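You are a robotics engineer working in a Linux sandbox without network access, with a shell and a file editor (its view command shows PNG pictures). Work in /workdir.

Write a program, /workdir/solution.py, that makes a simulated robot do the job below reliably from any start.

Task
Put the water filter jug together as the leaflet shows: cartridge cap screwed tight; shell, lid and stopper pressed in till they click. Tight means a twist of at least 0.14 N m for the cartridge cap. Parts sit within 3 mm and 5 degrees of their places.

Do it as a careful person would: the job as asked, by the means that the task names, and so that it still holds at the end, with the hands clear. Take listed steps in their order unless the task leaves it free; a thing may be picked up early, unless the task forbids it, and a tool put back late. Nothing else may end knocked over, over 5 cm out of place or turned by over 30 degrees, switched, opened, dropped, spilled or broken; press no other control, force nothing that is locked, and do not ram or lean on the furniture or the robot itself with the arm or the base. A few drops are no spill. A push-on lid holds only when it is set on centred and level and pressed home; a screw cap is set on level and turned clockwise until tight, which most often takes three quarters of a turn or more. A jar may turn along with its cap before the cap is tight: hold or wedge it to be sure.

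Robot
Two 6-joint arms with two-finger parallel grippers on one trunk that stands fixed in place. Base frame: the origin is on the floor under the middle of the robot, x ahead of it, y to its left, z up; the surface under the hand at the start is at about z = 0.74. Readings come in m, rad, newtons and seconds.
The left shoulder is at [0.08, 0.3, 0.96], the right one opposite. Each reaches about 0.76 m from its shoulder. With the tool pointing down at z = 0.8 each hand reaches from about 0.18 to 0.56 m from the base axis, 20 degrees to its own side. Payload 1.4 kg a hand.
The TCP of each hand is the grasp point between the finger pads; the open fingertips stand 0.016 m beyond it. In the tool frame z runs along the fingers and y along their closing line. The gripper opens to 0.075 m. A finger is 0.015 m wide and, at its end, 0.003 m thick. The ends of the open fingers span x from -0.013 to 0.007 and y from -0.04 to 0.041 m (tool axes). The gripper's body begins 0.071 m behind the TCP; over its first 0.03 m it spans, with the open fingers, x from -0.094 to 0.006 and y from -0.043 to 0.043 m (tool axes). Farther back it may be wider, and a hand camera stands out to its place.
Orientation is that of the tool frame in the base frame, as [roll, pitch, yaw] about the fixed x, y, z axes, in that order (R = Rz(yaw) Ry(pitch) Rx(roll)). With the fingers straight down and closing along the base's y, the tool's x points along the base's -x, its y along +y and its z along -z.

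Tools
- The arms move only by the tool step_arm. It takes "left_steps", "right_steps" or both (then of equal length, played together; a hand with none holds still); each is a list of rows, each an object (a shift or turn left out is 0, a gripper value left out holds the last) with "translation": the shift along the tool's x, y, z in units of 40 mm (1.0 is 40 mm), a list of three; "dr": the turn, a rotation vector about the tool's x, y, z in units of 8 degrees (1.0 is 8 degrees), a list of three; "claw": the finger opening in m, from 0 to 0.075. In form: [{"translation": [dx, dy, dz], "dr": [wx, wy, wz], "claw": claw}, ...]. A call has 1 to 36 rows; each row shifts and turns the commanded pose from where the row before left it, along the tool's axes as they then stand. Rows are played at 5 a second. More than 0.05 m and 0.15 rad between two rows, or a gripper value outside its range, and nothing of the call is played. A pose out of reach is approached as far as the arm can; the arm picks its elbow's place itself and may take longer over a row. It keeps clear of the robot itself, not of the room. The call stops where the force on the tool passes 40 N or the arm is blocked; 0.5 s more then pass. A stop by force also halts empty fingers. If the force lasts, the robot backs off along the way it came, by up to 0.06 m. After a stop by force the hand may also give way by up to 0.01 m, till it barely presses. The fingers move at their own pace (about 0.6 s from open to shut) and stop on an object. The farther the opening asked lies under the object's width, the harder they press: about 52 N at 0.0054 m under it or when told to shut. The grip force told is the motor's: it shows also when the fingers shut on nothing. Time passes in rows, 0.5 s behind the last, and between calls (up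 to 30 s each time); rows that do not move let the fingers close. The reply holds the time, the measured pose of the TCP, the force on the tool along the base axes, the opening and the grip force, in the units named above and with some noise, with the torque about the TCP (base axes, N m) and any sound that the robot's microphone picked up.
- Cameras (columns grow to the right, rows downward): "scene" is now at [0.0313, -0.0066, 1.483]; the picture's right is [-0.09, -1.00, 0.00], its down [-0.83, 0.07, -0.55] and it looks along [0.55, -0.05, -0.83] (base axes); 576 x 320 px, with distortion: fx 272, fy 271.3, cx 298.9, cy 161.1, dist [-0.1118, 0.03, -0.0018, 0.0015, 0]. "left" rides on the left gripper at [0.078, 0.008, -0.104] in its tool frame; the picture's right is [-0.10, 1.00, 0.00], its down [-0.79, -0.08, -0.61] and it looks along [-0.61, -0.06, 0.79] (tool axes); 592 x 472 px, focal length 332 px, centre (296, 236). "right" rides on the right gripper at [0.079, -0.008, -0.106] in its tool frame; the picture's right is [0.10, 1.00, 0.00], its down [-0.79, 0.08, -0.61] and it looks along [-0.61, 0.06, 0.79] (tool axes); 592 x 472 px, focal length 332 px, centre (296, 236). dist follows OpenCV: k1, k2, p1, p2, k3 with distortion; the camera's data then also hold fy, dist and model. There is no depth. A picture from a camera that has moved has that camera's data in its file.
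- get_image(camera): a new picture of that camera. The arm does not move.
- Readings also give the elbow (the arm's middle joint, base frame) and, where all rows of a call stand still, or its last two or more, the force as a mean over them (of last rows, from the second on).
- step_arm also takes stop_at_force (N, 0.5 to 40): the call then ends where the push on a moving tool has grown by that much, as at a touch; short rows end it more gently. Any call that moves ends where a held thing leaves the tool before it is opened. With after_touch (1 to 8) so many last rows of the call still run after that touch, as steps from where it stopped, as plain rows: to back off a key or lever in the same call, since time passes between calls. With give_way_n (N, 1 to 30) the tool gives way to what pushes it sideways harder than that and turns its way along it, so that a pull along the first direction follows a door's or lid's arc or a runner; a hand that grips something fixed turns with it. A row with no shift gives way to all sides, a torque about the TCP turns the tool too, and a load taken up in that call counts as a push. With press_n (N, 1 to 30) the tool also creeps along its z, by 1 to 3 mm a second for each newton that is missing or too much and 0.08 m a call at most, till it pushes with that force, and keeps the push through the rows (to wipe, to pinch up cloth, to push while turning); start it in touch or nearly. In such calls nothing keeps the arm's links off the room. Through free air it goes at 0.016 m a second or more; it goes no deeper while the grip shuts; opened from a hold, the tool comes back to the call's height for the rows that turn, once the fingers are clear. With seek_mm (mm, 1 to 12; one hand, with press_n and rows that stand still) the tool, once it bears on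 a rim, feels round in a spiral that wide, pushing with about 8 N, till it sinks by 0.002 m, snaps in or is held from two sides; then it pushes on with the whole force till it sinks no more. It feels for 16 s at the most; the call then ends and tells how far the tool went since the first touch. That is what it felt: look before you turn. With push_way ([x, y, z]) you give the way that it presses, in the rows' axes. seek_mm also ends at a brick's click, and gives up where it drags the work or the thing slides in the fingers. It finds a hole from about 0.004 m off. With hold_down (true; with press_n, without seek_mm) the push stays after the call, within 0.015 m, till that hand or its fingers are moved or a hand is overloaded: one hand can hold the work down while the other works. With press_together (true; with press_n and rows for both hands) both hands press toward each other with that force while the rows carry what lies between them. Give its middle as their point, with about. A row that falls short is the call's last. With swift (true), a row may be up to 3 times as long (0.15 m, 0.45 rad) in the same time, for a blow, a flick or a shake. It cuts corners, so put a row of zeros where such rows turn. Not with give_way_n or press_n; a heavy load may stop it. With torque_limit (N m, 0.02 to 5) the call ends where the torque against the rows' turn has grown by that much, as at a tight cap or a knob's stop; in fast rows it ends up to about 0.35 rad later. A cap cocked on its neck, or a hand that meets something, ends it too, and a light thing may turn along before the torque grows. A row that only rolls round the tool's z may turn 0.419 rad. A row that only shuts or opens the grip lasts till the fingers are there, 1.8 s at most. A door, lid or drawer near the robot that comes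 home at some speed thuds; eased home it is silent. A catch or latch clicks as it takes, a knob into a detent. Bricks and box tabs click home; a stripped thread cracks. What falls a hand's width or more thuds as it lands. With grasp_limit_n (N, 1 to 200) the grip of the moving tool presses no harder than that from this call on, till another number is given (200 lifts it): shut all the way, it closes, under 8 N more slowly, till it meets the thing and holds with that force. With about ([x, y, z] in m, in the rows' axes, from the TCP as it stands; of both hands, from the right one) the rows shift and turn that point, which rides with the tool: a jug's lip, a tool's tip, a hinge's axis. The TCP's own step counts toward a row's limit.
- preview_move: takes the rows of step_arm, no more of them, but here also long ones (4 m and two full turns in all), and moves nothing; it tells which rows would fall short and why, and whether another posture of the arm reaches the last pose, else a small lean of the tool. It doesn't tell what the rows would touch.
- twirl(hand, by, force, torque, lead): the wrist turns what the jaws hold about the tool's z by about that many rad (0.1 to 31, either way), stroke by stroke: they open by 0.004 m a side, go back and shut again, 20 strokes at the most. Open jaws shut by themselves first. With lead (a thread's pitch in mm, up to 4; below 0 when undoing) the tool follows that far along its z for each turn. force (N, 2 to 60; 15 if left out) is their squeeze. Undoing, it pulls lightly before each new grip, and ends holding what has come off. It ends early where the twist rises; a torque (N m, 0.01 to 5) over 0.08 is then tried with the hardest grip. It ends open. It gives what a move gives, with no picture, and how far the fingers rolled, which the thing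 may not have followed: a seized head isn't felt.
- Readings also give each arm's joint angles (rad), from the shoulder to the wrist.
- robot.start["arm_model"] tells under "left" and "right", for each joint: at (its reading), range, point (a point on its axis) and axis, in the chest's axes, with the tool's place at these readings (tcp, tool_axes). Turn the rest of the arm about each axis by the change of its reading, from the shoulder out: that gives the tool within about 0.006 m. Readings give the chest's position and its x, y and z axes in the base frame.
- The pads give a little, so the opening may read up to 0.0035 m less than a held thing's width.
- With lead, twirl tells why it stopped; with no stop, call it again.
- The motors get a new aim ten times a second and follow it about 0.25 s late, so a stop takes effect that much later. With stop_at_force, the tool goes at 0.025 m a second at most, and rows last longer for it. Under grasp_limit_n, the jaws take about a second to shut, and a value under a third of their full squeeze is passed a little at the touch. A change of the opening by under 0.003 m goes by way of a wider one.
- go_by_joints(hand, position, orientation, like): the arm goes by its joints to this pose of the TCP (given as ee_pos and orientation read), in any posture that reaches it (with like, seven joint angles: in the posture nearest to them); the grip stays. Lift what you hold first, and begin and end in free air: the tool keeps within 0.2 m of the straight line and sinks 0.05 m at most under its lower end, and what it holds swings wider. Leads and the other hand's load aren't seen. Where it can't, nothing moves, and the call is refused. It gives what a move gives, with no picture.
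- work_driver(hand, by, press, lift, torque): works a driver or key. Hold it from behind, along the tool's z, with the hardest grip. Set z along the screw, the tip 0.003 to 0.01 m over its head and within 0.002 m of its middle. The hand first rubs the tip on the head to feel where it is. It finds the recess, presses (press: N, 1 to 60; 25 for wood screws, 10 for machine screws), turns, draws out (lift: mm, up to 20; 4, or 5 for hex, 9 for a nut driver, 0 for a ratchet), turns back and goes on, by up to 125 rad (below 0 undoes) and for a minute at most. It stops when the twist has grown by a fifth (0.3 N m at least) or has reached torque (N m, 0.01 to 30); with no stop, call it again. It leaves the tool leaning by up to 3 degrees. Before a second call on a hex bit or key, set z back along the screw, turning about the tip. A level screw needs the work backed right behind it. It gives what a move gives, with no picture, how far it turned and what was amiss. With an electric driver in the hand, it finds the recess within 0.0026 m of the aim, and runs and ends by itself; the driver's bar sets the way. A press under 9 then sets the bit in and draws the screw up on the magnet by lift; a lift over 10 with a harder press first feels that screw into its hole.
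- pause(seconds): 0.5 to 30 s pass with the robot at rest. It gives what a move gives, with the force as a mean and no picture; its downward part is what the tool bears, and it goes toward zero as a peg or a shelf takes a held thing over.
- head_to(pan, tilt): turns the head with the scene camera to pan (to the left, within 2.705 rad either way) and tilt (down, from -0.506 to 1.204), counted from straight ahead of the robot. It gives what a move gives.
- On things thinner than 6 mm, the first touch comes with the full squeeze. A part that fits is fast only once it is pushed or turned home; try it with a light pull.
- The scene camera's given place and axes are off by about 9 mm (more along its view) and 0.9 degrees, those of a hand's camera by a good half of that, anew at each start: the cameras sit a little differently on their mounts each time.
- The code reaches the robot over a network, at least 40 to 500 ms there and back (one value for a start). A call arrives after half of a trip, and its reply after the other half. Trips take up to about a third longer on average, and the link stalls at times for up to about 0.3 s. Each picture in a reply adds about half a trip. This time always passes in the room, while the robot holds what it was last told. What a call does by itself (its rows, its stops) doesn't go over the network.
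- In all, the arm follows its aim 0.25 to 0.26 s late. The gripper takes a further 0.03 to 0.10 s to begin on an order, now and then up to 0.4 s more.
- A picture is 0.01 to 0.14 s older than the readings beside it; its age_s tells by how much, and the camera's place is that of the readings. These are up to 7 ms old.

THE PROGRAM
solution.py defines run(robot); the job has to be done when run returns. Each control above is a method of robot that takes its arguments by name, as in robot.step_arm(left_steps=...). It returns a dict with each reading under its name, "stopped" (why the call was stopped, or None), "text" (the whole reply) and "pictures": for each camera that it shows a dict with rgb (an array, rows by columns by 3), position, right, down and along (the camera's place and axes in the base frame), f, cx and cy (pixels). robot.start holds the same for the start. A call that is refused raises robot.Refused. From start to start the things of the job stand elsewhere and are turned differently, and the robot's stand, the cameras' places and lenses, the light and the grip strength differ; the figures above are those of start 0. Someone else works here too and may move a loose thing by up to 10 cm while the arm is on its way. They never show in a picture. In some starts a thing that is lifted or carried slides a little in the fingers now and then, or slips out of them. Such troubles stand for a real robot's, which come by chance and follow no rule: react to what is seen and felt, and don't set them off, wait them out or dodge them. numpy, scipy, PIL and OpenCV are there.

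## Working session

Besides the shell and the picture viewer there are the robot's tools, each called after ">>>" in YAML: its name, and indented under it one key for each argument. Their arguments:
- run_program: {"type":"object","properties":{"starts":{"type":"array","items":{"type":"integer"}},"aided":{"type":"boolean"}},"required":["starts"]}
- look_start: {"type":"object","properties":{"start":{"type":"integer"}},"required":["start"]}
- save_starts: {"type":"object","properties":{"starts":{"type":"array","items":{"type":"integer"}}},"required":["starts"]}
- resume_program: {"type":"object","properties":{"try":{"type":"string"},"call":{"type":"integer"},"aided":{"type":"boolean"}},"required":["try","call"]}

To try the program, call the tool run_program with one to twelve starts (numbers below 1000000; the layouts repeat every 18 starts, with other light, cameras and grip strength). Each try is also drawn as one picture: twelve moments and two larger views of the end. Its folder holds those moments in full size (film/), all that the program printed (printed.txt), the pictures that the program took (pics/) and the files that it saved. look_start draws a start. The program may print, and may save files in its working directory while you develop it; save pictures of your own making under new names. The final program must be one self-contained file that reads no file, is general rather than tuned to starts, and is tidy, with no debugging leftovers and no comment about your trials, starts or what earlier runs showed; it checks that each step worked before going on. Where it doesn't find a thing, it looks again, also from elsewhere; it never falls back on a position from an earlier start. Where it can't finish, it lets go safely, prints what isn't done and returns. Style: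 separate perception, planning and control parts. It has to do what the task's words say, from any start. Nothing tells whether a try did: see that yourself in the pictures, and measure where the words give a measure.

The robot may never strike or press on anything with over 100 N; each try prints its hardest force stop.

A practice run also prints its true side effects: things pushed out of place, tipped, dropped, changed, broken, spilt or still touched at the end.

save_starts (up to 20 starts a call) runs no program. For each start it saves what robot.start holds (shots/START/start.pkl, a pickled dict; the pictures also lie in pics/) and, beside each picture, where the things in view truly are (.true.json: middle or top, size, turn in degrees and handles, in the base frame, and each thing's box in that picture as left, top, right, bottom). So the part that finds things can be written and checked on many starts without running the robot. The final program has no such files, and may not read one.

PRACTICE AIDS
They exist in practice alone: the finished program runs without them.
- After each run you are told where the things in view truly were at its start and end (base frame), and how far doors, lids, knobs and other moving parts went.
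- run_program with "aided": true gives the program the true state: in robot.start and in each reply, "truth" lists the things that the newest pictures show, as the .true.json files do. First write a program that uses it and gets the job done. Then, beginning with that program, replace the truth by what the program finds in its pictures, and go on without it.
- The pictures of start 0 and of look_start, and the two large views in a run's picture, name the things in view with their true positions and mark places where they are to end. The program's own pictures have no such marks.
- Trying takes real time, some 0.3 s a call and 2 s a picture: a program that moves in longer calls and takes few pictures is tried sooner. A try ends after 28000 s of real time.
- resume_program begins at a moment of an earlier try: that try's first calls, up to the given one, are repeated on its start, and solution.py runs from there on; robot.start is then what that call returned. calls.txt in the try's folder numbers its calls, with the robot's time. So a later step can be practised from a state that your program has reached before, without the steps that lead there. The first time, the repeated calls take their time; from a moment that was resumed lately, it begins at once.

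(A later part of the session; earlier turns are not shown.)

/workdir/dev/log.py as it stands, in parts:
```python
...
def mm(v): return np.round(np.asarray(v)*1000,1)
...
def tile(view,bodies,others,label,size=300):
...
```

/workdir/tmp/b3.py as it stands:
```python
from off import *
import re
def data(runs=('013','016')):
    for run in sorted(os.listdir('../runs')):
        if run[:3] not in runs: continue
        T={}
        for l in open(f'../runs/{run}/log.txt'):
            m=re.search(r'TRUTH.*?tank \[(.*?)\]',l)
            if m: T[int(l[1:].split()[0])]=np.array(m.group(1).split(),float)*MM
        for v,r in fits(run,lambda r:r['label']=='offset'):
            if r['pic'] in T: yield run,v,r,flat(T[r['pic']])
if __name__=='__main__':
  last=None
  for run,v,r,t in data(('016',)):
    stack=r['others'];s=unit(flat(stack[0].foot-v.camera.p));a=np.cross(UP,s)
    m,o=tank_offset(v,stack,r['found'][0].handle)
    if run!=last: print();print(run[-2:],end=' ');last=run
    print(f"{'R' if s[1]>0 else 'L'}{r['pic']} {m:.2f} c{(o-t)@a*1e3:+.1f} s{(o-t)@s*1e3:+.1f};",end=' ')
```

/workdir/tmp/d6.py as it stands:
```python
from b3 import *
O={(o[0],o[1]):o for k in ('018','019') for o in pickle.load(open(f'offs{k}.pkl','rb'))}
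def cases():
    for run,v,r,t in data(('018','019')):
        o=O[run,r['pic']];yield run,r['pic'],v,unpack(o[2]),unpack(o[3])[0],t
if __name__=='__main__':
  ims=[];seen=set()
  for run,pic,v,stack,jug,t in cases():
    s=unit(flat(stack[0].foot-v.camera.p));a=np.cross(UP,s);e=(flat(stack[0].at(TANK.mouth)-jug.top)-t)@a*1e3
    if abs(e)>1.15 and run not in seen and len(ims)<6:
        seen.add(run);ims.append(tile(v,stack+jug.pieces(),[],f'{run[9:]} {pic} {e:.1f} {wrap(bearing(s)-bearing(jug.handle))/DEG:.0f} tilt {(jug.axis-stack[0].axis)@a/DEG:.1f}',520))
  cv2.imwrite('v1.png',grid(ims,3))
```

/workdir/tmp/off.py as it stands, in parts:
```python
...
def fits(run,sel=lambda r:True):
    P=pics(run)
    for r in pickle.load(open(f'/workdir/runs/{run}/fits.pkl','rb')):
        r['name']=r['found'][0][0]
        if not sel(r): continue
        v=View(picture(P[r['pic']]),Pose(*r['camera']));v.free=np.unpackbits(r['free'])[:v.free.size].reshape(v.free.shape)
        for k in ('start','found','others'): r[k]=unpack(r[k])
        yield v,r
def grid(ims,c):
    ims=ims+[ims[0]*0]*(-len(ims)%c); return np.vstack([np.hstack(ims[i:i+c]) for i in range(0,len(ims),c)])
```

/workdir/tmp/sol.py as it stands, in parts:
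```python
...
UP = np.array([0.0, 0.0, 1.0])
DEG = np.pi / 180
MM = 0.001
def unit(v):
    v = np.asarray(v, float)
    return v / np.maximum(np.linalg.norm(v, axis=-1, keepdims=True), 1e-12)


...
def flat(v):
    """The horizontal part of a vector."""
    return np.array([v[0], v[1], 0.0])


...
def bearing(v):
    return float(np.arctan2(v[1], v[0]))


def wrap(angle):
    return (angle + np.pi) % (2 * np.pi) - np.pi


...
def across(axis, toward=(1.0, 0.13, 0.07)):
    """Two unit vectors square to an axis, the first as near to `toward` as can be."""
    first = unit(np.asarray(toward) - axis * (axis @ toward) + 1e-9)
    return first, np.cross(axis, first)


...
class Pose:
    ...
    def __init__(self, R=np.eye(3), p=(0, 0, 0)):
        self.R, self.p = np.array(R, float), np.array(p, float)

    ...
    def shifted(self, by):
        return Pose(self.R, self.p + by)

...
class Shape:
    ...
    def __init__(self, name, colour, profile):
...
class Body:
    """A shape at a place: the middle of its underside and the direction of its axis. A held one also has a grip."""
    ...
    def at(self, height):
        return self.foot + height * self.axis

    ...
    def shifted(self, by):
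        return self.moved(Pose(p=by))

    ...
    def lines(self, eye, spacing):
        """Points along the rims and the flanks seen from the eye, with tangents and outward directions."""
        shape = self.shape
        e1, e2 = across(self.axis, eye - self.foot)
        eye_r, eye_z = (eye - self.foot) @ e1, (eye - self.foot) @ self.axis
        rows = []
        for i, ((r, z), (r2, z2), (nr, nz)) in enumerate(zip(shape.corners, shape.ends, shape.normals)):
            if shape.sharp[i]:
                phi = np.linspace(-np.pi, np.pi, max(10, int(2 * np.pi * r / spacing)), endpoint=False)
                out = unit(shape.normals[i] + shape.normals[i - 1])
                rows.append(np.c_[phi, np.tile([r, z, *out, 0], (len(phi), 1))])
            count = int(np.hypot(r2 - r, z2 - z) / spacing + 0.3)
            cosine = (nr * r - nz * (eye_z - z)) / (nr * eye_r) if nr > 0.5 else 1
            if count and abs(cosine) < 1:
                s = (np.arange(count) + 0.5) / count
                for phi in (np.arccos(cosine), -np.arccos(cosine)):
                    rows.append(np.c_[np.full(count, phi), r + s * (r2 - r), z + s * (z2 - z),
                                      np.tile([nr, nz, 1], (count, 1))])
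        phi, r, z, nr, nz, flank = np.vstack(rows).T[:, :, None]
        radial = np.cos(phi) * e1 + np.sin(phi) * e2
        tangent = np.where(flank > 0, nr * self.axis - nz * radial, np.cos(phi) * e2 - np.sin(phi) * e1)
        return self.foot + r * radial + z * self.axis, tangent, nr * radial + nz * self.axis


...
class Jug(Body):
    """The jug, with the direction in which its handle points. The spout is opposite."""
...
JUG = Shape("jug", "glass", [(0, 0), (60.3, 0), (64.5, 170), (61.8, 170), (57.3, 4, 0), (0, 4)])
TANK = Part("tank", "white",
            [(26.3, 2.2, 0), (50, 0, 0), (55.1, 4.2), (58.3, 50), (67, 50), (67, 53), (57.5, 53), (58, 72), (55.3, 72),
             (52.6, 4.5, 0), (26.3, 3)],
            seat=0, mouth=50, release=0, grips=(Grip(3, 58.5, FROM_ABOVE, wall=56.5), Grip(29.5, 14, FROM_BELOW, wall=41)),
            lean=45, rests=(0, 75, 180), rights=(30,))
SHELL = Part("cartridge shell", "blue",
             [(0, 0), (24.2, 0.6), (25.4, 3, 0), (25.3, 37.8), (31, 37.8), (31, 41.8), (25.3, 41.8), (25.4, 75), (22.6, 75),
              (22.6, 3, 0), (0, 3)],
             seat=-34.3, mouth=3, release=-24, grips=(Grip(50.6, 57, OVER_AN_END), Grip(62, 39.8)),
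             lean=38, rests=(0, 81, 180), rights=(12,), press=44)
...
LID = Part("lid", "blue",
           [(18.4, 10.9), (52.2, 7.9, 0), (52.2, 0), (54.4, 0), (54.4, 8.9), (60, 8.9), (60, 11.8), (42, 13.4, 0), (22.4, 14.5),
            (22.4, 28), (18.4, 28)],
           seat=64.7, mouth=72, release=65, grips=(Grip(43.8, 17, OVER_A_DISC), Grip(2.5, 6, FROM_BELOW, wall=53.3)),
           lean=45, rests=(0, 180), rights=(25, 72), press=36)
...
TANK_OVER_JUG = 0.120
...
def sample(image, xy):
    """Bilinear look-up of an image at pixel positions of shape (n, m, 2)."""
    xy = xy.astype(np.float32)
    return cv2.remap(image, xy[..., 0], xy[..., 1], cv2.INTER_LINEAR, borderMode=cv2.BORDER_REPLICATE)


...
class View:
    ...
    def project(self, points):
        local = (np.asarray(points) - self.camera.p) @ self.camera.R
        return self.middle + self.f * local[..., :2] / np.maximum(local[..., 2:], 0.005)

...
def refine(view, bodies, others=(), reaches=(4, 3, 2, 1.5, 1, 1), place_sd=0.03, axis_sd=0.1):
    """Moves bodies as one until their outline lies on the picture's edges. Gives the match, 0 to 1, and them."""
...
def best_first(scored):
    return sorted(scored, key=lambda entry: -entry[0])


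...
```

View /workdir/tmp/v1.png

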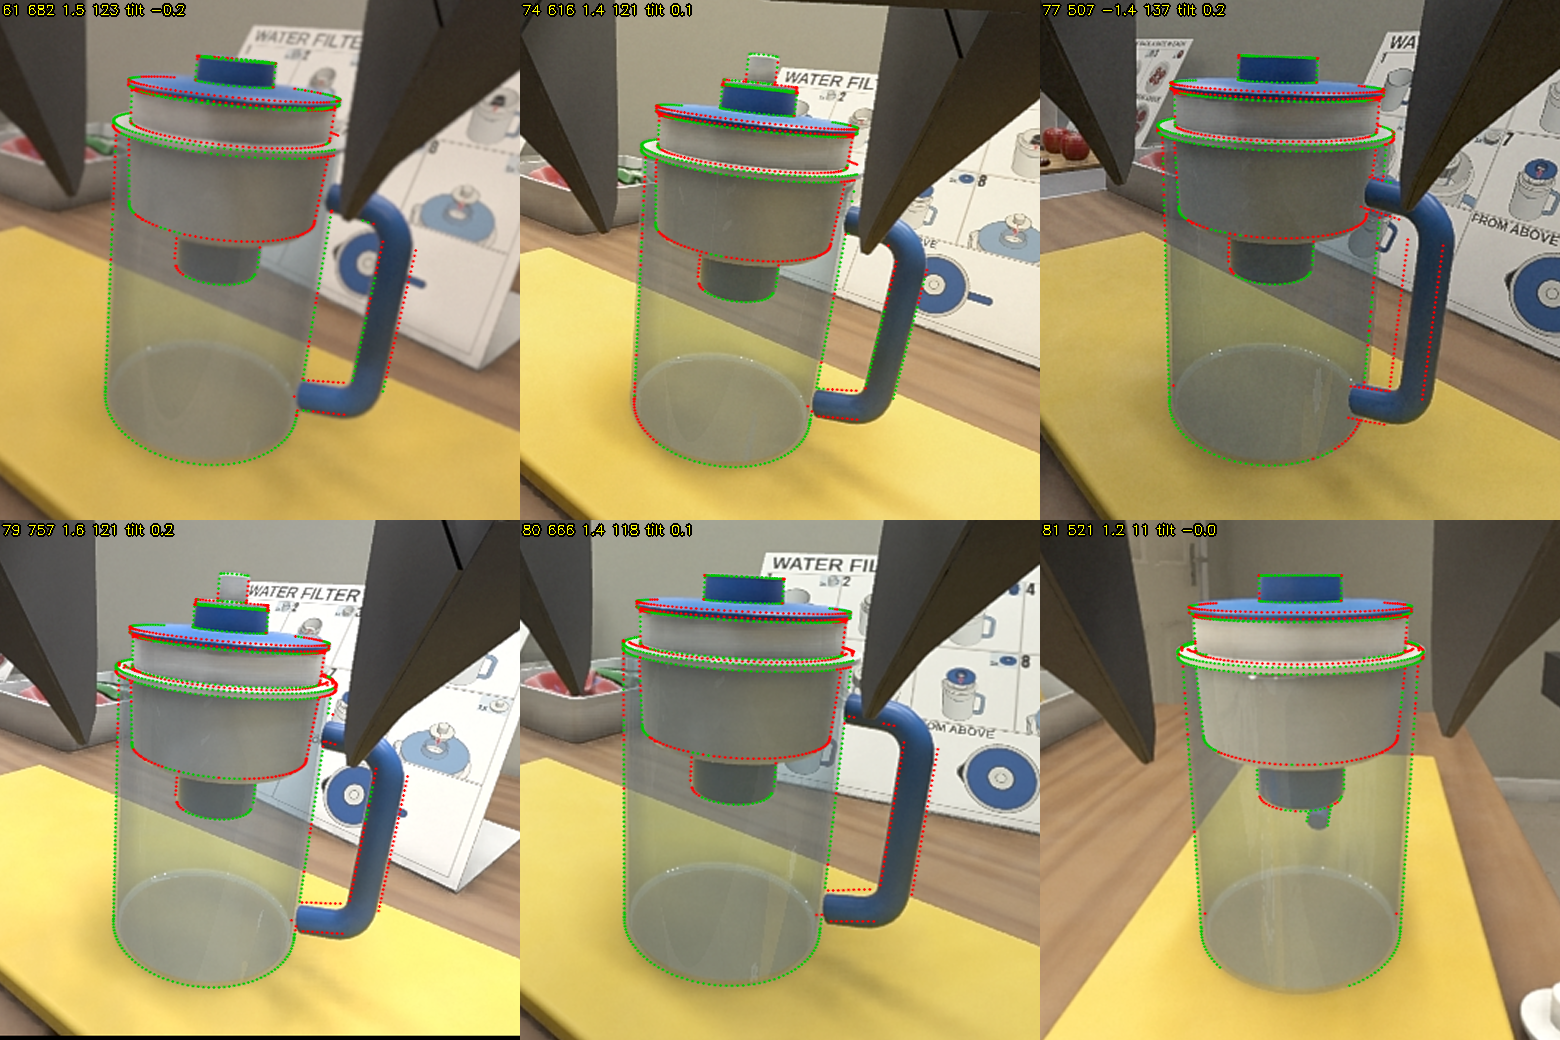

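```bash
cd /workdir && for s in 71 80 86 92; do echo == $s; grep -A1 -E "OFFSET|centre_tank" runs/019_start$s/log.txt | grep -E "OFFSET|centre_tank|TRUTH" | sed -E 's/\| cartr.*//; s/ t[0-9]+\]/]/; s/OFFSET//; s/\[[0-9]+\] TRUTH//' | tr -s ' ' | cut -c1-120 | paste -sd' ' | sed -E 's/(\[[0-9]+\] )/\n\1/g'; done
```

```text
== 71

[577] centre_tank 0.0012 
[580] 0.50 [-0.9 5. 0. ] sight [ 0.7 0.7 -0.3] 
[580] TRUTH jug [444.6 37.4] -96.0 | tank [-3.6 1.6 0. ] y-85 t0  
[583] 0.52 [-1.9 0.5 0. ] sight [ 0.4 -0.9 -0.3] 
[583] TRUTH jug [444.6 37.4] -96.0 | tank [-3.6 1.6 0. ] y-85 t0  
[605] 0.51 [ 1.1 -0.1 0. ] sight [ 0.7 0.7 -0.3] 
[605] TRUTH jug [444.1 37.4] -95.0 | tank [-0.1 -1.4 0. ] y-85 t0  
[608] 0.55 [ 1. -2.6 0. ] sight [ 0.4 -0.9 -0.3] 
[608] TRUTH jug [444.1 37.4] -95.0 | tank [-0.1 -1.4 0. ] y-85 t0  
[650] centre_tank 0.0019 
[653] 0.50 [ 1.2 -0.9 0. ] sight [ 0.7 0.6 -0.3] 
[653] TRUTH jug [444.1 37.4] -95.0 | tank [ 0.9 -2.4 0. ] y-85 t0  
[656] 0.55 [ 1.6 -3.4 0. ] sight [ 0.4 -0.9 -0.3] 
[656] TRUTH jug [444.1 37.4] -95.0 | tank [ 0.9 -2.4 0. ] y-85 t0 
== 80

[601] centre_tank 0.0012 
[603] 0.51 [-0.1 -3.6 0. ] sight [ 0.5 -0.8 -0.3] 
[603] TRUTH jug [495.7 -6.5] -87.0 | tank [-0.7 -3.5 0. ] y-21 t0  
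[606] 0.50 [ 1.2 -1.5 0. ] sight [ 0.8 0.5 -0.3] 
[606] TRUTH jug [495.7 -6.5] -87.0 | tank [-0.7 -3.5 0. ] y-21 t0  
[635] 0.51 [ 2.3 -2.3 0. ] sight [ 0.5 -0.8 -0.3] 
[635] TRUTH jug [495.7 -6.5] -87.0 | tank [ 1.3 -1.5 0. ] y-21 t0  
[638] 0.51 [3.6 0.1 0. ] sight [ 0.8 0.5 -0.3] 
[638] TRUTH jug [495.7 -6.5] -87.0 | tank [ 1.3 -1.5 0. ] y-21 t0  
[663] 0.52 [ 1.8 -2.2 0. ] sight [ 0.5 -0.8 -0.3] 
[663] TRUTH jug [494.7 -6.5] -87.0 | tank [ 2.3 -2.5 0. ] y-21 t0  
[666] 0.51 [ 3.1 -0.3 0. ] sight [ 0.8 0.5 -0.3] 
[666] TRUTH jug [494.7 -6.5] -87.0 | tank [ 2.3 -2.5 0. ] y-21 t0  
[696] 0.52 [ 1.1 -2.3 0. ] sight [ 0.5 -0.8 -0.3] 
[696] TRUTH jug [494.7 -6.5] -87.0 | tank [ 1.3 -1.5 0. ] y-21 t0  
[699] 0.51 [-0.4 -4. 0. ] sight [ 0.8 0.5 -0.3] 
[699] TRUTH jug [494.7 -6.5] -87.0 | tank [ 1.3 -1.5 0. ] y-21 t0  
[721] 0.51 [ 0.6 -1.8 0. ] sight [ 0.5 -0.8 -0.3] 
[721] TRUTH jug [494.7 -6.5] -87.0 | tank [ 0.3 -1.5 0. ] y-22 t0  
[724] 0.50 [1.9 0.8 0. ] sight [ 0.8 0.5 -0.3] 
[724] TRUTH jug [494.7 -6.5] -87.0 | tank [ 0.3 -1.5 0. ] y-22 t0  
[759] centre_tank 0.0019 
[762] 0.48 [1.7 0.4 0. ] sight [ 0.8 0.5 -0.3] 
[762] TRUTH jug [494.7 -6.5] -87.0 | tank [ 1.3 -1.5 0. ] y-22 t0  
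[765] 0.55 [ 0.4 -2.3 0. ] sight [ 0.1 -1. -0.3] 
[765] TRUTH jug [494.7 -6.5] -87.0 | tank [ 1.3 -1.5 0. ] y-22 t0 
== 86

[537] centre_tank 0.0012 
[540] 0.51 [3.7 1.1 0. ] sight [ 0.3 0.9 -0.3] 
[540] TRUTH jug [351.9 94.8] -104.0 | tank [ 3.1 -1.8 0. ] y43 t0  
[542] 0.62 [-0.1 -4.2 0. ] sight [ 0.7 0.2 -0.6] 
[542] TRUTH jug [351.9 94.8] -104.0 | tank [ 3.1 -1.8 0. ] y43 t0  
[565] 0.51 [0.5 3.9 0. ] sight [ 0.2 0.9 -0.3] 
[565] TRUTH jug [352.5 95.9] -103.0 | tank [-0.5 0.1 0. ] y42 t0  
[567] 0.63 [-1.1 -1.5 0. ] sight [ 0.7 0.2 -0.6] 
[567] TRUTH jug [352.5 95.9] -103.0 | tank [-0.5 0.1 0. ] y42 t0  
[592] 0.51 [0.3 3.3 0. ] sight [ 0.2 0.9 -0.3] 
[592] TRUTH jug [352.5 95.9] -103.0 | tank [-0.5 0.1 0. ] y42 t0  
[594] 0.62 [-1.3 -1.5 0. ] sight [ 0.7 0.2 -0.6] 
[594] TRUTH jug [352.5 95.9] -103.0 | tank [-0.5 0.1 0. ] y42 t0  
[617] 0.51 [0.4 2.8 0. ] sight [ 0.2 0.9 -0.3] 
[617] TRUTH jug [352.5 95.9] -103.0 | tank [-0.5 0.1 0. ] y42 t0  
[619] 0.62 [-0.7 -1.7 0. ] sight [ 0.7 0.2 -0.6] 
[619] TRUTH jug [352.5 95.9] -103.0 | tank [-0.5 0.1 0. ] y42 t0  
[646] 0.51 [-0. 3.2 0. ] sight [ 0.3 0.9 -0.3] 
[646] TRUTH jug [352.5 95.9] -103.0 | tank [-0.5 0.1 0. ] y42 t0  
[648] 0.63 [-1.2 -1.4 0. ] sight [ 0.7 0.2 -0.6] 
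[648] TRUTH jug [352.5 95.9] -103.0 | tank [-0.5 0.1 0. ] y42 t0  
[685] centre_tank 0.0019 
[687] 0.58 [ 0.2 -2.2 0. ] sight [ 0.2 -0.9 -0.3] 
[687] TRUTH jug [352.5 95.9] -103.0 | tank [-0.5 0.1 0. ] y42 t0  
[690] 0.54 [0.9 2. 0. ] sight [ 0.7 0.5 -0.5] 
[690] TRUTH jug [352.5 95.9] -103.0 | tank [-0.5 0.1 0. ] y42 t0 
== 92

[515] centre_tank 0.0012 
[518] 0.50 [0.3 2.9 0. ] sight [ 0.8 0.5 -0.3] 
[518] TRUTH jug [442.3 141.5] -93.0 | tank [-1.3 1.5 0. ] y-112 t0  
[520] 0.50 [ 0.2 -2.8 0. ] sight [-0. 1. -0.3] 
[520] TRUTH jug [442.3 141.5] -93.0 | tank [-1.3 1.5 0. ] y-112 t0  
[548] 0.51 [0.8 0.2 0. ] sight [ 0.8 0.5 -0.3] 
[548] TRUTH jug [442.3 141.5] -93.0 | tank [-1.3 -1.5 0. ] y-112 t0  
[550] 0.50 [-1.3 -0.8 0. ] sight [-0. 1. -0.3] 
[550] TRUTH jug [442.3 141.5] -93.0 | tank [-1.3 -1.5 0. ] y-112 t0  
[574] 0.51 [-4.3 -1.1 0. ] sight [ 0.8 0.5 -0.3] 
[574] TRUTH jug [442.3 141.5] -93.0 | tank [-1.3 -1.5 0. ] y-112 t0  
[576] 0.48 [-1.4 -0.5 0. ] sight [-0. 1. -0.3] 
[576] TRUTH jug [442.3 141.5] -93.0 | tank [-1.3 -1.5 0. ] y-112 t0  
[604] 0.51 [ 0.7 -0.4 0. ] sight [ 0.8 0.5 -0.3] 
[604] TRUTH jug [442.3 141.5] -93.0 | tank [-1.3 -2.5 0. ] y-112 t0  
[606] 0.48 [-1.4 -1.3 0. ] sight [-0. 1. -0.3] 
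[606] TRUTH jug [442.3 141.5] -93.0 | tank [-1.3 -2.5 0. ] y-112 t0  
[631] 0.50 [ 0.1 -0.2 0. ] sight [ 0.8 0.5 -0.3] 
[631] TRUTH jug [442.3 141.5] -93.0 | tank [-0.3 -1.5 0. ] y-112 t0  
[633] 0.50 [-1.1 -0.6 0. ] sight [-0. 1. -0.3] 
[633] TRUTH jug [442.3 141.5] -93.0 | tank [-0.3 -1.5 0. ] y-112 t0  
[672] centre_tank 0.0019 
[674] 0.58 [ 0.2 -4.8 0. ] sight [ 0.4 -0.9 -0.3] 
[674] TRUTH jug [442.3 141.5] -93.0 | tank [-1.3 -1.5 0. ] y-112 t0  
[677] 0.49 [ 0.6 -0.1 0. ] sight [ 0.8 0.5 -0.3] 
[677] TRUTH jug [442.3 141.5] -93.0 | tank [-1.3 -1.5 0. ] y-112 t0  
[701] 0.58 [ 0.5 -4.8 0. ] sight [ 0.4 -0.9 -0.3] 
[701] TRUTH jug [442.3 141.5] -93.0 | tank [-0.3 -2.5 0. ] y-113 t0  
[704] 0.51 [ 0.3 -0.9 0. ] sight [ 0.8 0.5 -0.3] 
[704] TRUTH jug [442.3 141.5] -93.0 | tank [-0.3 -2.5 0. ] y-113 t0  
[726] 0.58 [-0. -4.6 0. ] sight [ 0.4 -0.9 -0.3] 
[726] TRUTH jug [442.3 141.5] -93.0 | tank [-1.3 -1.5 0. ] y-113 t0  
[729] 0.50 [0.4 0. 0. ] sight [ 0.8 0.5 -0.3] 
[729] TRUTH jug [442.3 141.5] -93.0 | tank [-1.3 -1.5 0. ] y-113 t0  
[753] 0.58 [ 0.7 -4.5 0. ] sight [ 0.4 -0.9 -0.3] 
[753] TRUTH jug [442.3 141.5] -93.0 | tank [-0.3 -1.5 0. ] y-113 t0  
[756] 0.50 [ 0.5 -0.3 0. ] sight [ 0.8 0.5 -0.3] 
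[756] TRUTH jug [442.3 141.5] -93.0 | tank [-0.3 -1.5 0. ] y-113 t0 
```

```bash
cd /workdir/tmp && cat > d7.py <<'E'
from d6 import *
ims=[]
for run,pic,v,stack,jug,t in cases():
    if (run,pic) in (('019_start92',574),('019_start92',548),('019_start80',699),('019_start80',724)):
        s=unit(flat(stack[0].foot-v.camera.p));a=np.cross(UP,s);e=(flat(stack[0].at(TANK.mouth)-jug.top)-t)@a*1e3
        print(pic,mm(stack[0].at(TANK.mouth)-v.camera.p)@np.c_[s,a,UP],mm(jug.top-v.camera.p)@np.c_[s,a,UP],stack[0].axis@np.c_[s,a]/DEG,jug.axis@np.c_[s,a]/DEG)
        ims.append(tile(v,stack+[jug],[],f'{run[9:]} {pic} {e:.1f}',1000)[40:700,150:850])
cv2.imwrite('v1.png',grid(ims,2))
E
OMP_NUM_THREADS=1 python d7.py
```

```text
699 [298.2   0.8 -56.6] [300.7   3.9 -56.4] [3.3 0.9] [3.9 1.3]
724 [299.5   0.8 -56. ] [297.4   1.1 -51.1] [3.3 0.9] [3.8 0.9]
548 [298.7  -2.7 -40.1] [297.9  -2.5 -35.5] [-0.1 -3.1] [ 0.3 -3.1]
574 [298.1  -2.7 -41.7] [302.3  -3.9 -41.8] [-0.  -3.1] [ 0.1 -3.1]
```

View /workdir/tmp/v1.png

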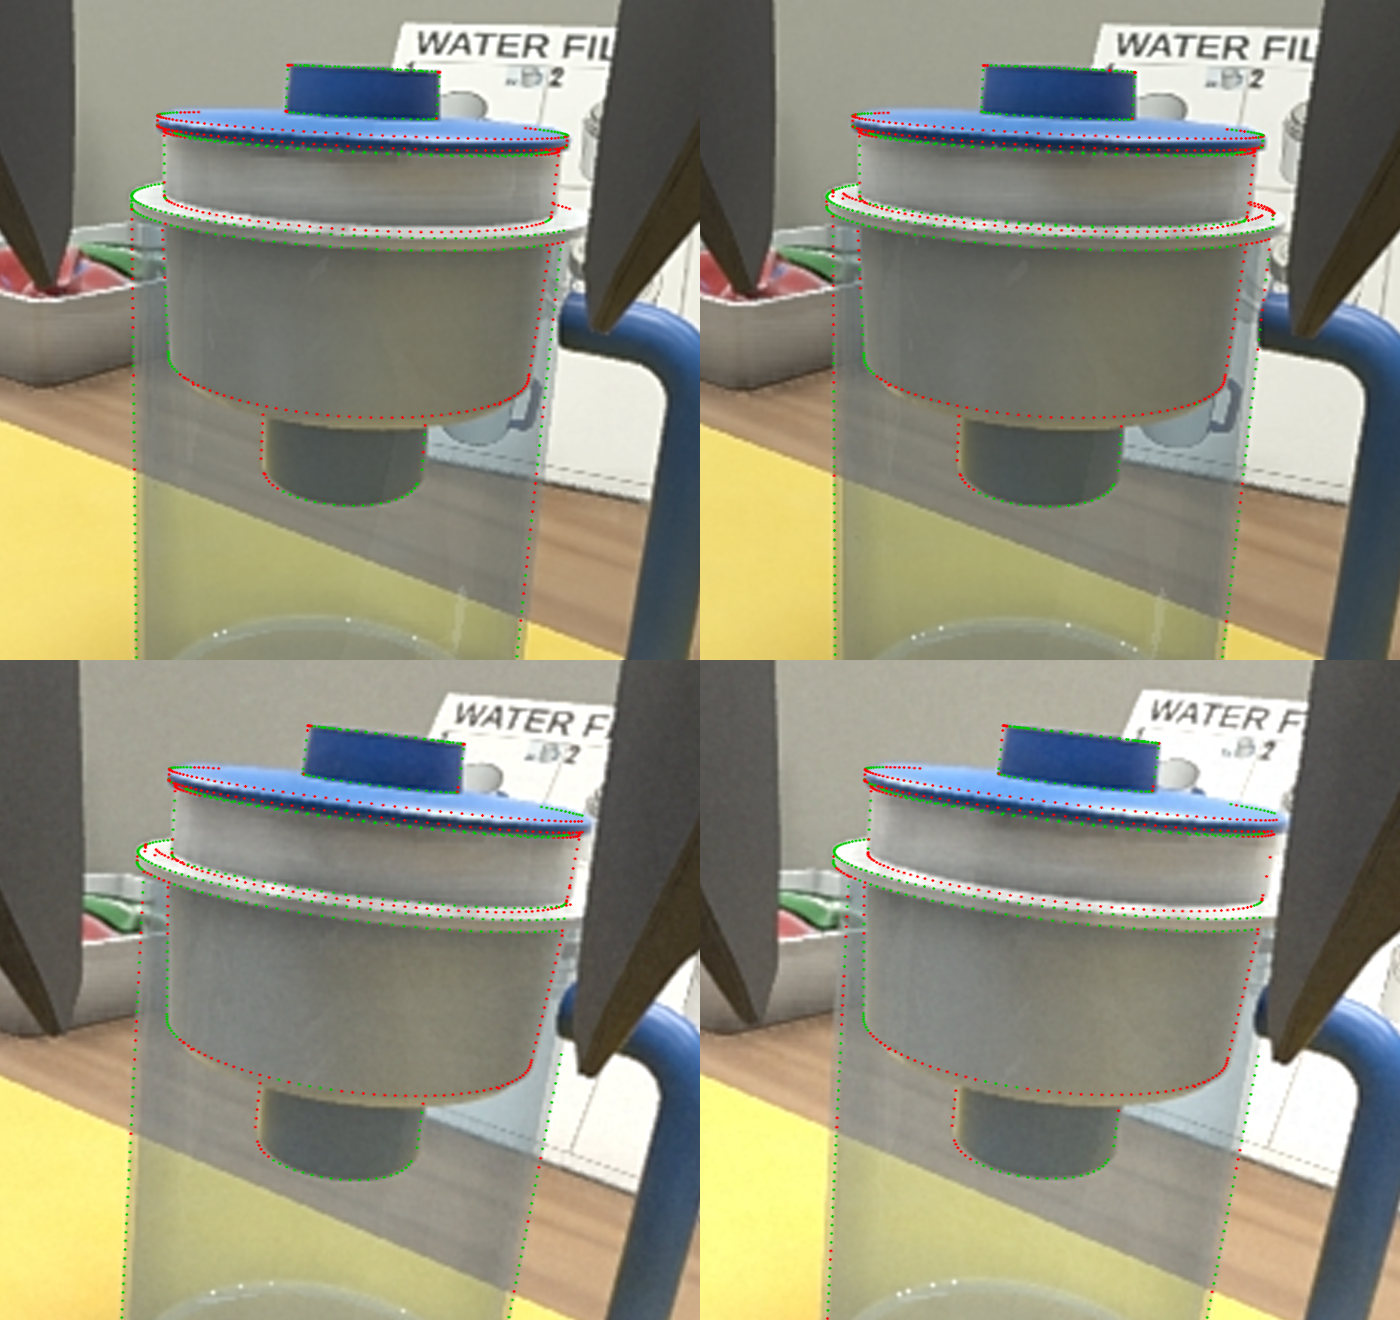

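```bash
cd /workdir/tmp && cat > d8.py <<'E'
from d6 import *
import inspect,textwrap
C=list(cases())
src=textwrap.dedent(inspect.getsource(Body.lines)).replace('if nr > 0.5','if abs(nr) > 0.5');G=dict(vars(sol));exec(src,G);both=G['lines']
one=Body.lines
def setlines(f,top,spout=-0.05):
    def lines(self,eye,spacing):
        L=f(self,eye,spacing);k=((L[0]-self.foot)@self.handle>spout)&((L[0]-self.foot)@self.axis<top)
        return [c[k] for c in L]
    Jug.lines=lines
def test(name,zsd,asd,xsd=0.005):
    E=[]
    for run,pic,v,stack,j0,t in C:
        tank=stack[0];jug=Jug(tank.at(-TANK_OVER_JUG),tank.axis,j0.handle)
        s=unit(flat(stack[0].foot-v.camera.p));a=np.cross(UP,s)
        starts=[jug.shifted(k*MM*a) for k in (-3,-1.5,0,1.5,3)]
        m,(jug,)=best_first(refine(v,[st],stack,(3,2,1.5,1,1),(xsd,xsd,zsd),asd) for st in starts)[0]
        d=tank.at(TANK.mouth)-jug.top
        E.append((wrap(bearing(s)-bearing(jug.handle))/DEG,(flat(d)-t)@a*1e3,(flat(d)-t)@s*1e3,d[2]*1e3,m,(jug.axis-tank.axis)@s/DEG,(jug.axis-tank.axis)@a/DEG))
    E=np.array(E);o=(E[:,0]>90)&(E[:,0]<160)
    print(name,*[f"| {n} c{e[:,1].mean():+.2f}±{e[:,1].std():.2f} max{np.abs(e[:,1]).max():.1f} s{e[:,2].mean():+.1f}±{e[:,2].std():.1f} z{e[:,3].mean():+.1f} m{e[:,4].mean():.2f} t{e[:,5].mean():+.2f} {e[:,6].mean():+.2f}±{e[:,6].std():.2f}" for n,e in (('obl',E[o]),('ax',E[~o]))],flush=True)
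if __name__=='__main__':
  f={'one':one,'both':both}[sys.argv[1]]
  for top,z,a in ((1,.003,.03),(.165,.003,.03),(.165,1e-4,.03),(.165,1e-4,.001)):
    setlines(f,top);test(f'{sys.argv[1]} {top} {z} {a}',z,a)
E
export OMP_NUM_THREADS=1; time (python d8.py one >p1.txt & python d8.py both >p2.txt; wait); cat p1.txt p2.txt
```

```text
one 1 0.003 0.03 | obl c+0.50±0.88 max2.9 s+1.2±1.9 z-3.2 m0.68 t+0.53 -0.07±0.21 | ax c+0.25±0.67 max1.7 s+0.5±1.6 z-3.9 m0.72 t+0.51 +0.01±0.11
one 0.165 0.003 0.03 | obl c+0.43±0.80 max2.1 s+1.6±1.8 z-2.7 m0.67 t+0.10 -0.10±0.15 | ax c+0.28±0.67 max1.7 s+0.9±1.6 z-3.3 m0.73 t+0.08 -0.03±0.13
one 0.165 0.0001 0.03 | obl c+0.30±1.34 max3.6 s-1.6±1.3 z+0.0 m0.60 t+0.30 -0.08±0.35 | ax c+0.10±1.02 max1.9 s-1.6±2.1 z-0.0 m0.63 t+0.24 +0.02±0.15
one 0.165 0.0001 0.001 | obl c+0.15±1.10 max2.2 s-1.1±1.2 z-0.0 m0.58 t+0.00 +0.00±0.00 | ax c+0.09±0.97 max2.0 s-1.1±2.3 z-0.0 m0.63 t+0.00 +0.00±0.00bash:  7886 Killed                     python d8.py both > p2.txt

real	0m58.026s
user	0m31.879s
sys	0m18.780s
```

```bash
cd /workdir/tmp && cat > d9.py <<'E'
from d6 import *
# mean gradient picture of the flank in (r,z) coordinates, and of the near silhouette
R=np.arange(10,72,.125)*MM;Z=np.arange(-6,225,.25)*MM
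acc={k:np.zeros((len(Z),len(R))) for k in ('jug','tank')};n=0;seen=set()
for run,pic,v,stack,jug,t in cases():
    s=unit(flat(stack[0].foot-v.camera.p));ang=abs(wrap(bearing(s)-bearing(jug.handle)))/DEG
    if 30<ang<160 or (run,len(stack)) in seen: continue
    seen.add((run,len(stack)));n+=1
    g=np.sqrt((v.gx**2+v.gy**2).sum(2));g=g/(g+4)
    for k,foot,axis in (('jug',jug.foot,jug.axis),('tank',stack[0].at(-.12),stack[0].axis)):
        e1,e2=across(axis,v.camera.p-foot);D=(v.camera.p-foot)@e1
        for sg in (1,-1):
            c=R/D;rad=c[:,None]*e1+sg*np.sqrt(1-c*c)[:,None]*e2
            P=foot+(R[:,None]*rad)[None]+Z[:,None,None]*axis
            acc[k]+=sample(g,v.project(P))
ims=[]
for k in acc:
    im=cv2.cvtColor((255*acc[k]/acc[k].max()).astype(np.uint8),cv2.COLOR_GRAY2BGR)
    for sh,z0 in ((JUG,0),) if k=='jug' else ((p,.12+p.seat) for p in (TANK,SHELL,LID)):
        pts=np.c_[(sh.corners[:,0]-R[0])/.125e-3,(sh.corners[:,1]+z0-Z[0])/.25e-3]
        cv2.polylines(im,[np.rint(pts).astype(np.int32)],False,(0,0,255))
    ims.append(im[::-1])
cv2.imwrite('v1.png',np.hstack(ims));print(n)
E
OMP_NUM_THREADS=1 python d9.py
```

```text
37
```

View /workdir/tmp/v1.png

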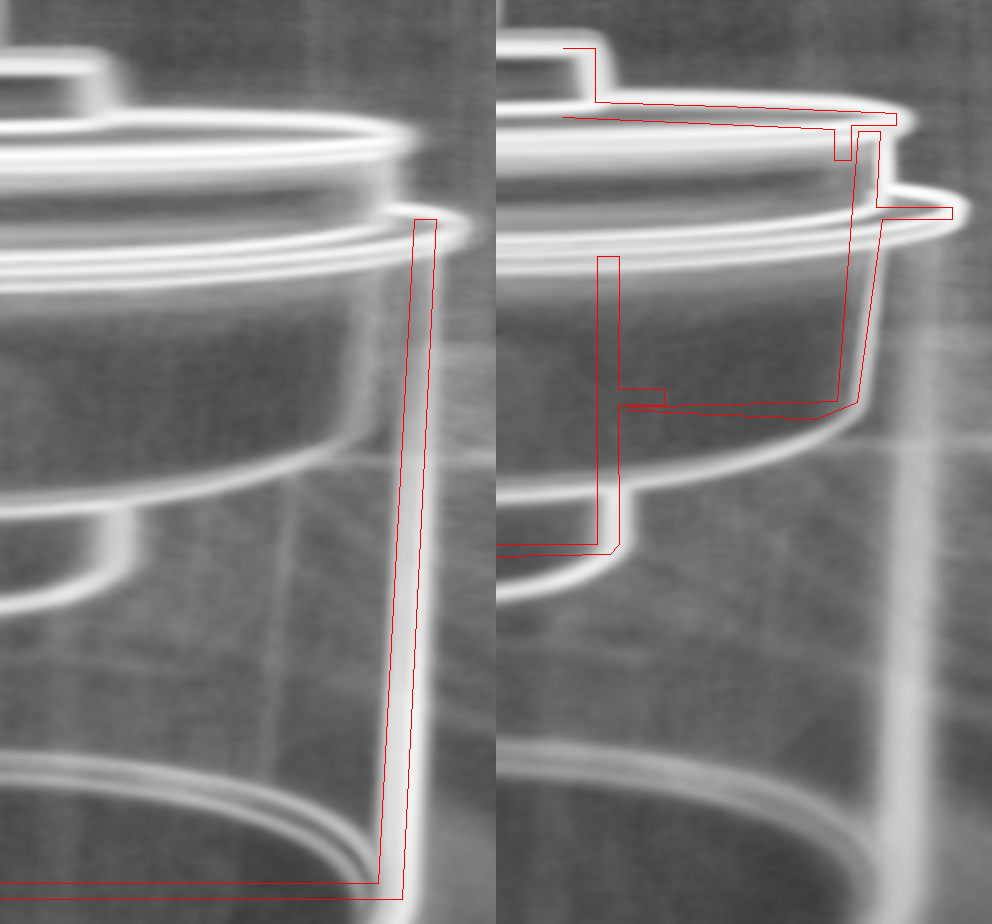

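```bash
cd /workdir/tmp && cat > d8.py <<'E'
from d6 import *
import inspect,textwrap
src=textwrap.dedent(inspect.getsource(Body.lines)).replace('if nr > 0.5','if abs(nr) > 0.5');G=dict(vars(sol));exec(src,G);both=G['lines']
one=Body.lines
def setlines(f,top,spout=-0.05):
    def lines(self,eye,spacing):
        L=f(self,eye,spacing);k=((L[0]-self.foot)@self.handle>spout)&((L[0]-self.foot)@self.axis<top)
        return [c[k] for c in L]
    Jug.lines=lines
_out=sol.outline
def nosign(view,bodies,others=(),pitch=3.):
    p,t,c=_out(view,bodies,others,pitch);return p,t,c*0
V=[(f,top,z,a) for f in (one,both) for top,z,a in ((.165,.004,.03),(.165,.004,.001),(.08,.004,.001))]
E={k:[] for k in V}
for run,pic,v,stack,j0,t in cases():
    if sys.argv[1]=='1':
        sol.outline=nosign;_,stack=refine(v,stack,(),(1.5,1,1));sol.outline=_out
    for k in V:
        f,top,zsd,asd=k;setlines(f,top)
        tank=stack[0];jug=Jug(tank.at(-TANK_OVER_JUG),tank.axis,j0.handle)
        s=unit(flat(stack[0].foot-v.camera.p));a=np.cross(UP,s)
        starts=[jug.shifted(k*MM*a+.002*UP) for k in (-3,-1.5,0,1.5,3)]
        m,(jug,)=best_first(refine(v,[st],stack,(3,2,1.5,1,1),(.005,.005,zsd),asd) for st in starts)[0]
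        d=tank.at(TANK.mouth)-jug.top;dz=d@tank.axis;d=d-dz*tank.axis
        E[k].append((wrap(bearing(s)-bearing(jug.handle))/DEG,(flat(d)-t)@a*1e3,(flat(d)-t)@s*1e3,dz*1e3,m,(jug.axis-tank.axis)@s/DEG,(jug.axis-tank.axis)@a/DEG))
for k in V:
    e=np.array(E[k]);o=(e[:,0]>90)&(e[:,0]<160)
    print(sys.argv[1],k[0] is both,k[1:],*[f"| {n} c{e[:,1].mean():+.2f}±{e[:,1].std():.2f} max{np.abs(e[:,1]).max():.1f} s{e[:,2].mean():+.1f}±{e[:,2].std():.1f} z{e[:,3].mean():+.1f} m{e[:,4].mean():.2f} t{e[:,6].mean():+.2f}±{e[:,6].std():.2f}" for n,e in (('obl',e[o]),('ax',e[~o]))],flush=True)
E
export OMP_NUM_THREADS=1; time (python d8.py 0 >p1.txt & python d8.py 1 >p2.txt; wait); cat p1.txt p2.txt
```

```text
0 False (0.165, 0.004, 0.03) | obl c+0.28±0.68 max1.9 s+2.4±1.8 z-3.9 m0.69 t-0.04±0.18 | ax c+0.18±0.55 max1.3 s+1.4±1.4 z-4.4 m0.75 t-0.02±0.11
0 False (0.165, 0.004, 0.001) | obl c+0.34±0.71 max2.1 s+2.9±1.5 z-4.0 m0.68 t-0.00±0.00 | ax c+0.16±0.57 max1.7 s+1.9±1.4 z-4.4 m0.74 t-0.00±0.00
0 False (0.08, 0.004, 0.001) | obl c+0.31±0.72 max2.1 s+3.0±1.3 z-4.0 m0.75 t-0.00±0.00 | ax c+0.18±0.57 max1.8 s+2.0±1.4 z-4.5 m0.81 t-0.00±0.00
0 True (0.165, 0.004, 0.03) | obl c+0.38±0.58 max1.6 s+3.3±1.3 z-4.6 m0.55 t-0.05±0.12 | ax c+0.28±0.50 max1.4 s+2.3±1.2 z-5.0 m0.57 t-0.05±0.10
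0 True (0.165, 0.004, 0.001) | obl c+0.27±0.61 max1.8 s+3.5±1.1 z-4.5 m0.55 t-0.00±0.00 | ax c+0.14±0.52 max1.5 s+2.7±1.3 z-5.0 m0.57 t-0.00±0.00
0 True (0.08, 0.004, 0.001) | obl c+0.20±0.67 max1.8 s+3.3±1.3 z-4.3 m0.60 t-0.00±0.00 | ax c+0.20±0.56 max1.6 s+2.6±1.3 z-4.9 m0.64 t-0.00±0.00
1 False (0.165, 0.004, 0.03) | obl c+0.21±0.55 max1.3 s+2.1±1.4 z-4.2 m0.70 t-0.02±0.13 | ax c+0.17±0.51 max1.3 s+1.2±1.3 z-4.5 m0.75 t-0.01±0.10
1 False (0.165, 0.004, 0.001) | obl c+0.20±0.59 max1.7 s+2.3±1.2 z-4.2 m0.70 t-0.00±0.00 | ax c+0.14±0.52 max1.6 s+1.6±1.3 z-4.4 m0.74 t-0.00±0.00
1 False (0.08, 0.004, 0.001) | obl c+0.21±0.64 max2.2 s+2.2±1.2 z-4.1 m0.75 t-0.00±0.00 | ax c+0.19±0.53 max1.8 s+1.5±1.3 z-4.4 m0.81 t-0.00±0.00
1 True (0.165, 0.004, 0.03) | obl c+0.24±0.54 max1.4 s+2.7±1.3 z-4.7 m0.56 t-0.03±0.12 | ax c+0.25±0.49 max1.4 s+2.1±1.0 z-5.1 m0.58 t-0.05±0.07
1 True (0.165, 0.004, 0.001) | obl c+0.22±0.49 max1.5 s+2.9±1.1 z-4.7 m0.56 t-0.00±0.00 | ax c+0.15±0.48 max1.2 s+2.4±1.1 z-5.1 m0.57 t-0.00±0.00
1 True (0.08, 0.004, 0.001) | obl c+0.16±0.57 max1.5 s+2.7±1.2 z-4.5 m0.61 t-0.00±0.00 | ax c+0.12±0.51 max1.4 s+2.4±1.2 z-5.1 m0.65 t-0.00±0.00
real	0m54.249s
user	1m43.074s
sys	0m0.343s
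```

```bash
cd /workdir/tmp && cat > d10.py <<'E'
exec(open('d8.py').read().split("V=[")[0])
def setjug(rb,zb,rt,w): JUG.__init__("jug","glass",[(0,0),(52,0,0),(rb,zb),(rt,170),(rt-w,170),(rb-w,zb+2,0),(0,zb+2)])
V=[(60.3,.01,64.5,2.8),(60.9,3,64.5,2.8),(60.9,4.5,64.5,2.8),(61.3,4.5,64.5,2.8),(61.3,4.5,64.5,2.4),(61.3,6,64.5,2.6),(60.9,4.5,65,2.6)]
f=(one,both)[int(sys.argv[1])]
E={k:[] for k in V};M={k:[] for k in V}
for i,(run,pic,v,stack,j0,t) in enumerate(cases()):
    sol.outline=nosign;_,stack=refine(v,stack,(),(1.5,1,1));sol.outline=_out
    for k in V:
        setjug(*k);setlines(f,.165)
        tank=stack[0];jug=Jug(tank.at(-TANK_OVER_JUG),tank.axis,j0.handle)
        s=unit(flat(stack[0].foot-v.camera.p));a=np.cross(UP,s)
        starts=[jug.shifted(k*MM*a) for k in (-3,-1.5,0,1.5,3)]
        m,(jug,)=best_first(refine(v,[st],stack,(3,2,1.5,1,1),.005,.001) for st in starts)[0]
        d=tank.at(TANK.mouth)-jug.top;dz=d@tank.axis;d=d-dz*tank.axis
        E[k].append((wrap(bearing(s)-bearing(jug.handle))/DEG,(flat(d)-t)@a*1e3,(flat(d)-t)@s*1e3,dz*1e3,m))
setlines(f,1)
for run in sorted(os.listdir('../runs')):
    if run[:3] in('018','019'):
        for v,r in fits(run,lambda r:r['label']=='register'):
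            for k in V:
                setjug(*k);M[k].append(refine(v,r['found'][:1],r['others']+r['found'][1:],(6,4,3,2,1.5,1,1))[0])
for k in V:
    e=np.array(E[k]);o=(e[:,0]>90)&(e[:,0]<160)
    print(sys.argv[1],k,f'reg {np.mean(M[k]):.3f}',*[f"| {n} c{e[:,1].mean():+.2f}±{e[:,1].std():.2f} max{np.abs(e[:,1]).max():.1f} s{e[:,2].mean():+.1f}±{e[:,2].std():.1f} z{e[:,3].mean():+.1f} m{e[:,4].mean():.3f}" for n,e in (('obl',e[o]),('ax',e[~o]))],flush=True)
E
export OMP_NUM_THREADS=1; time (python d10.py 0 >p1.txt & python d10.py 1 >p2.txt; wait); cat p1.txt p2.txt
```

```text
0 (60.3, 0.01, 64.5, 2.8) reg 0.643 | obl c+0.28±0.67 max1.7 s+1.7±2.1 z-3.5 m0.681 | ax c+0.14±0.46 max1.3 s+1.7±1.3 z-4.4 m0.745
0 (60.9, 3, 64.5, 2.8) reg 0.677 | obl c+0.29±0.51 max1.6 s+1.1±1.1 z-0.9 m0.709 | ax c+0.13±0.51 max1.4 s+0.3±1.2 z-0.9 m0.762
0 (60.9, 4.5, 64.5, 2.8) reg 0.678 | obl c+0.31±0.54 max1.7 s+1.1±1.2 z+0.3 m0.698 | ax c+0.13±0.51 max1.4 s+0.3±1.2 z+0.1 m0.759
0 (61.3, 4.5, 64.5, 2.8) reg 0.676 | obl c+0.32±0.51 max1.6 s+0.1±1.2 z+0.9 m0.697 | ax c+0.17±0.50 max1.3 s-0.7±1.1 z+0.7 m0.757
0 (61.3, 4.5, 64.5, 2.4) reg 0.674 | obl c+0.33±0.51 max1.6 s+0.1±1.2 z+0.9 m0.697 | ax c+0.17±0.50 max1.3 s-0.7±1.1 z+0.7 m0.756
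0 (61.3, 6, 64.5, 2.6) reg 0.652 | obl c+0.32±0.51 max1.6 s+0.3±1.2 z+1.4 m0.670 | ax c+0.17±0.50 max1.3 s-0.6±1.1 z+1.7 m0.753
0 (60.9, 4.5, 65, 2.6) reg 0.672 | obl c+0.29±0.54 max1.8 s+0.3±1.4 z+1.1 m0.693 | ax c+0.11±0.54 max1.4 s-0.5±1.1 z+0.9 m0.751
1 (60.3, 0.01, 64.5, 2.8) reg 0.565 | obl c+0.20±0.51 max1.5 s+2.8±1.2 z-4.0 m0.549 | ax c+0.15±0.48 max1.2 s+2.4±1.1 z-4.8 m0.574
1 (60.9, 3, 64.5, 2.8) reg 0.606 | obl c+0.28±0.50 max1.5 s+1.5±1.2 z-1.3 m0.576 | ax c+0.17±0.49 max1.3 s+0.8±1.1 z-1.4 m0.589
1 (60.9, 4.5, 64.5, 2.8) reg 0.608 | obl c+0.28±0.51 max1.5 s+1.6±1.2 z-0.2 m0.570 | ax c+0.13±0.49 max1.3 s+1.1±1.5 z-0.4 m0.590
1 (61.3, 4.5, 64.5, 2.8) reg 0.610 | obl c+0.32±0.51 max1.6 s+0.6±1.2 z+0.4 m0.569 | ax c+0.14±0.50 max1.3 s-0.1±1.5 z+0.2 m0.586
1 (61.3, 4.5, 64.5, 2.4) reg 0.614 | obl c+0.34±0.48 max1.6 s+0.3±1.2 z+0.7 m0.589 | ax c+0.16±0.48 max1.2 s-0.5±1.2 z+0.6 m0.608
1 (61.3, 6, 64.5, 2.6) reg 0.604 | obl c+0.33±0.48 max1.6 s+0.6±1.2 z+1.0 m0.568 | ax c+0.13±0.48 max1.2 s-0.1±1.5 z+1.1 m0.598
1 (60.9, 4.5, 65, 2.6) reg 0.611 | obl c+0.28±0.48 max1.5 s+0.7±1.1 z+0.7 m0.578 | ax c+0.12±0.47 max1.2 s+0.1±1.3 z+0.4 m0.602
real	1m14.964s
user	2m14.340s
sys	0m0.371s
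```

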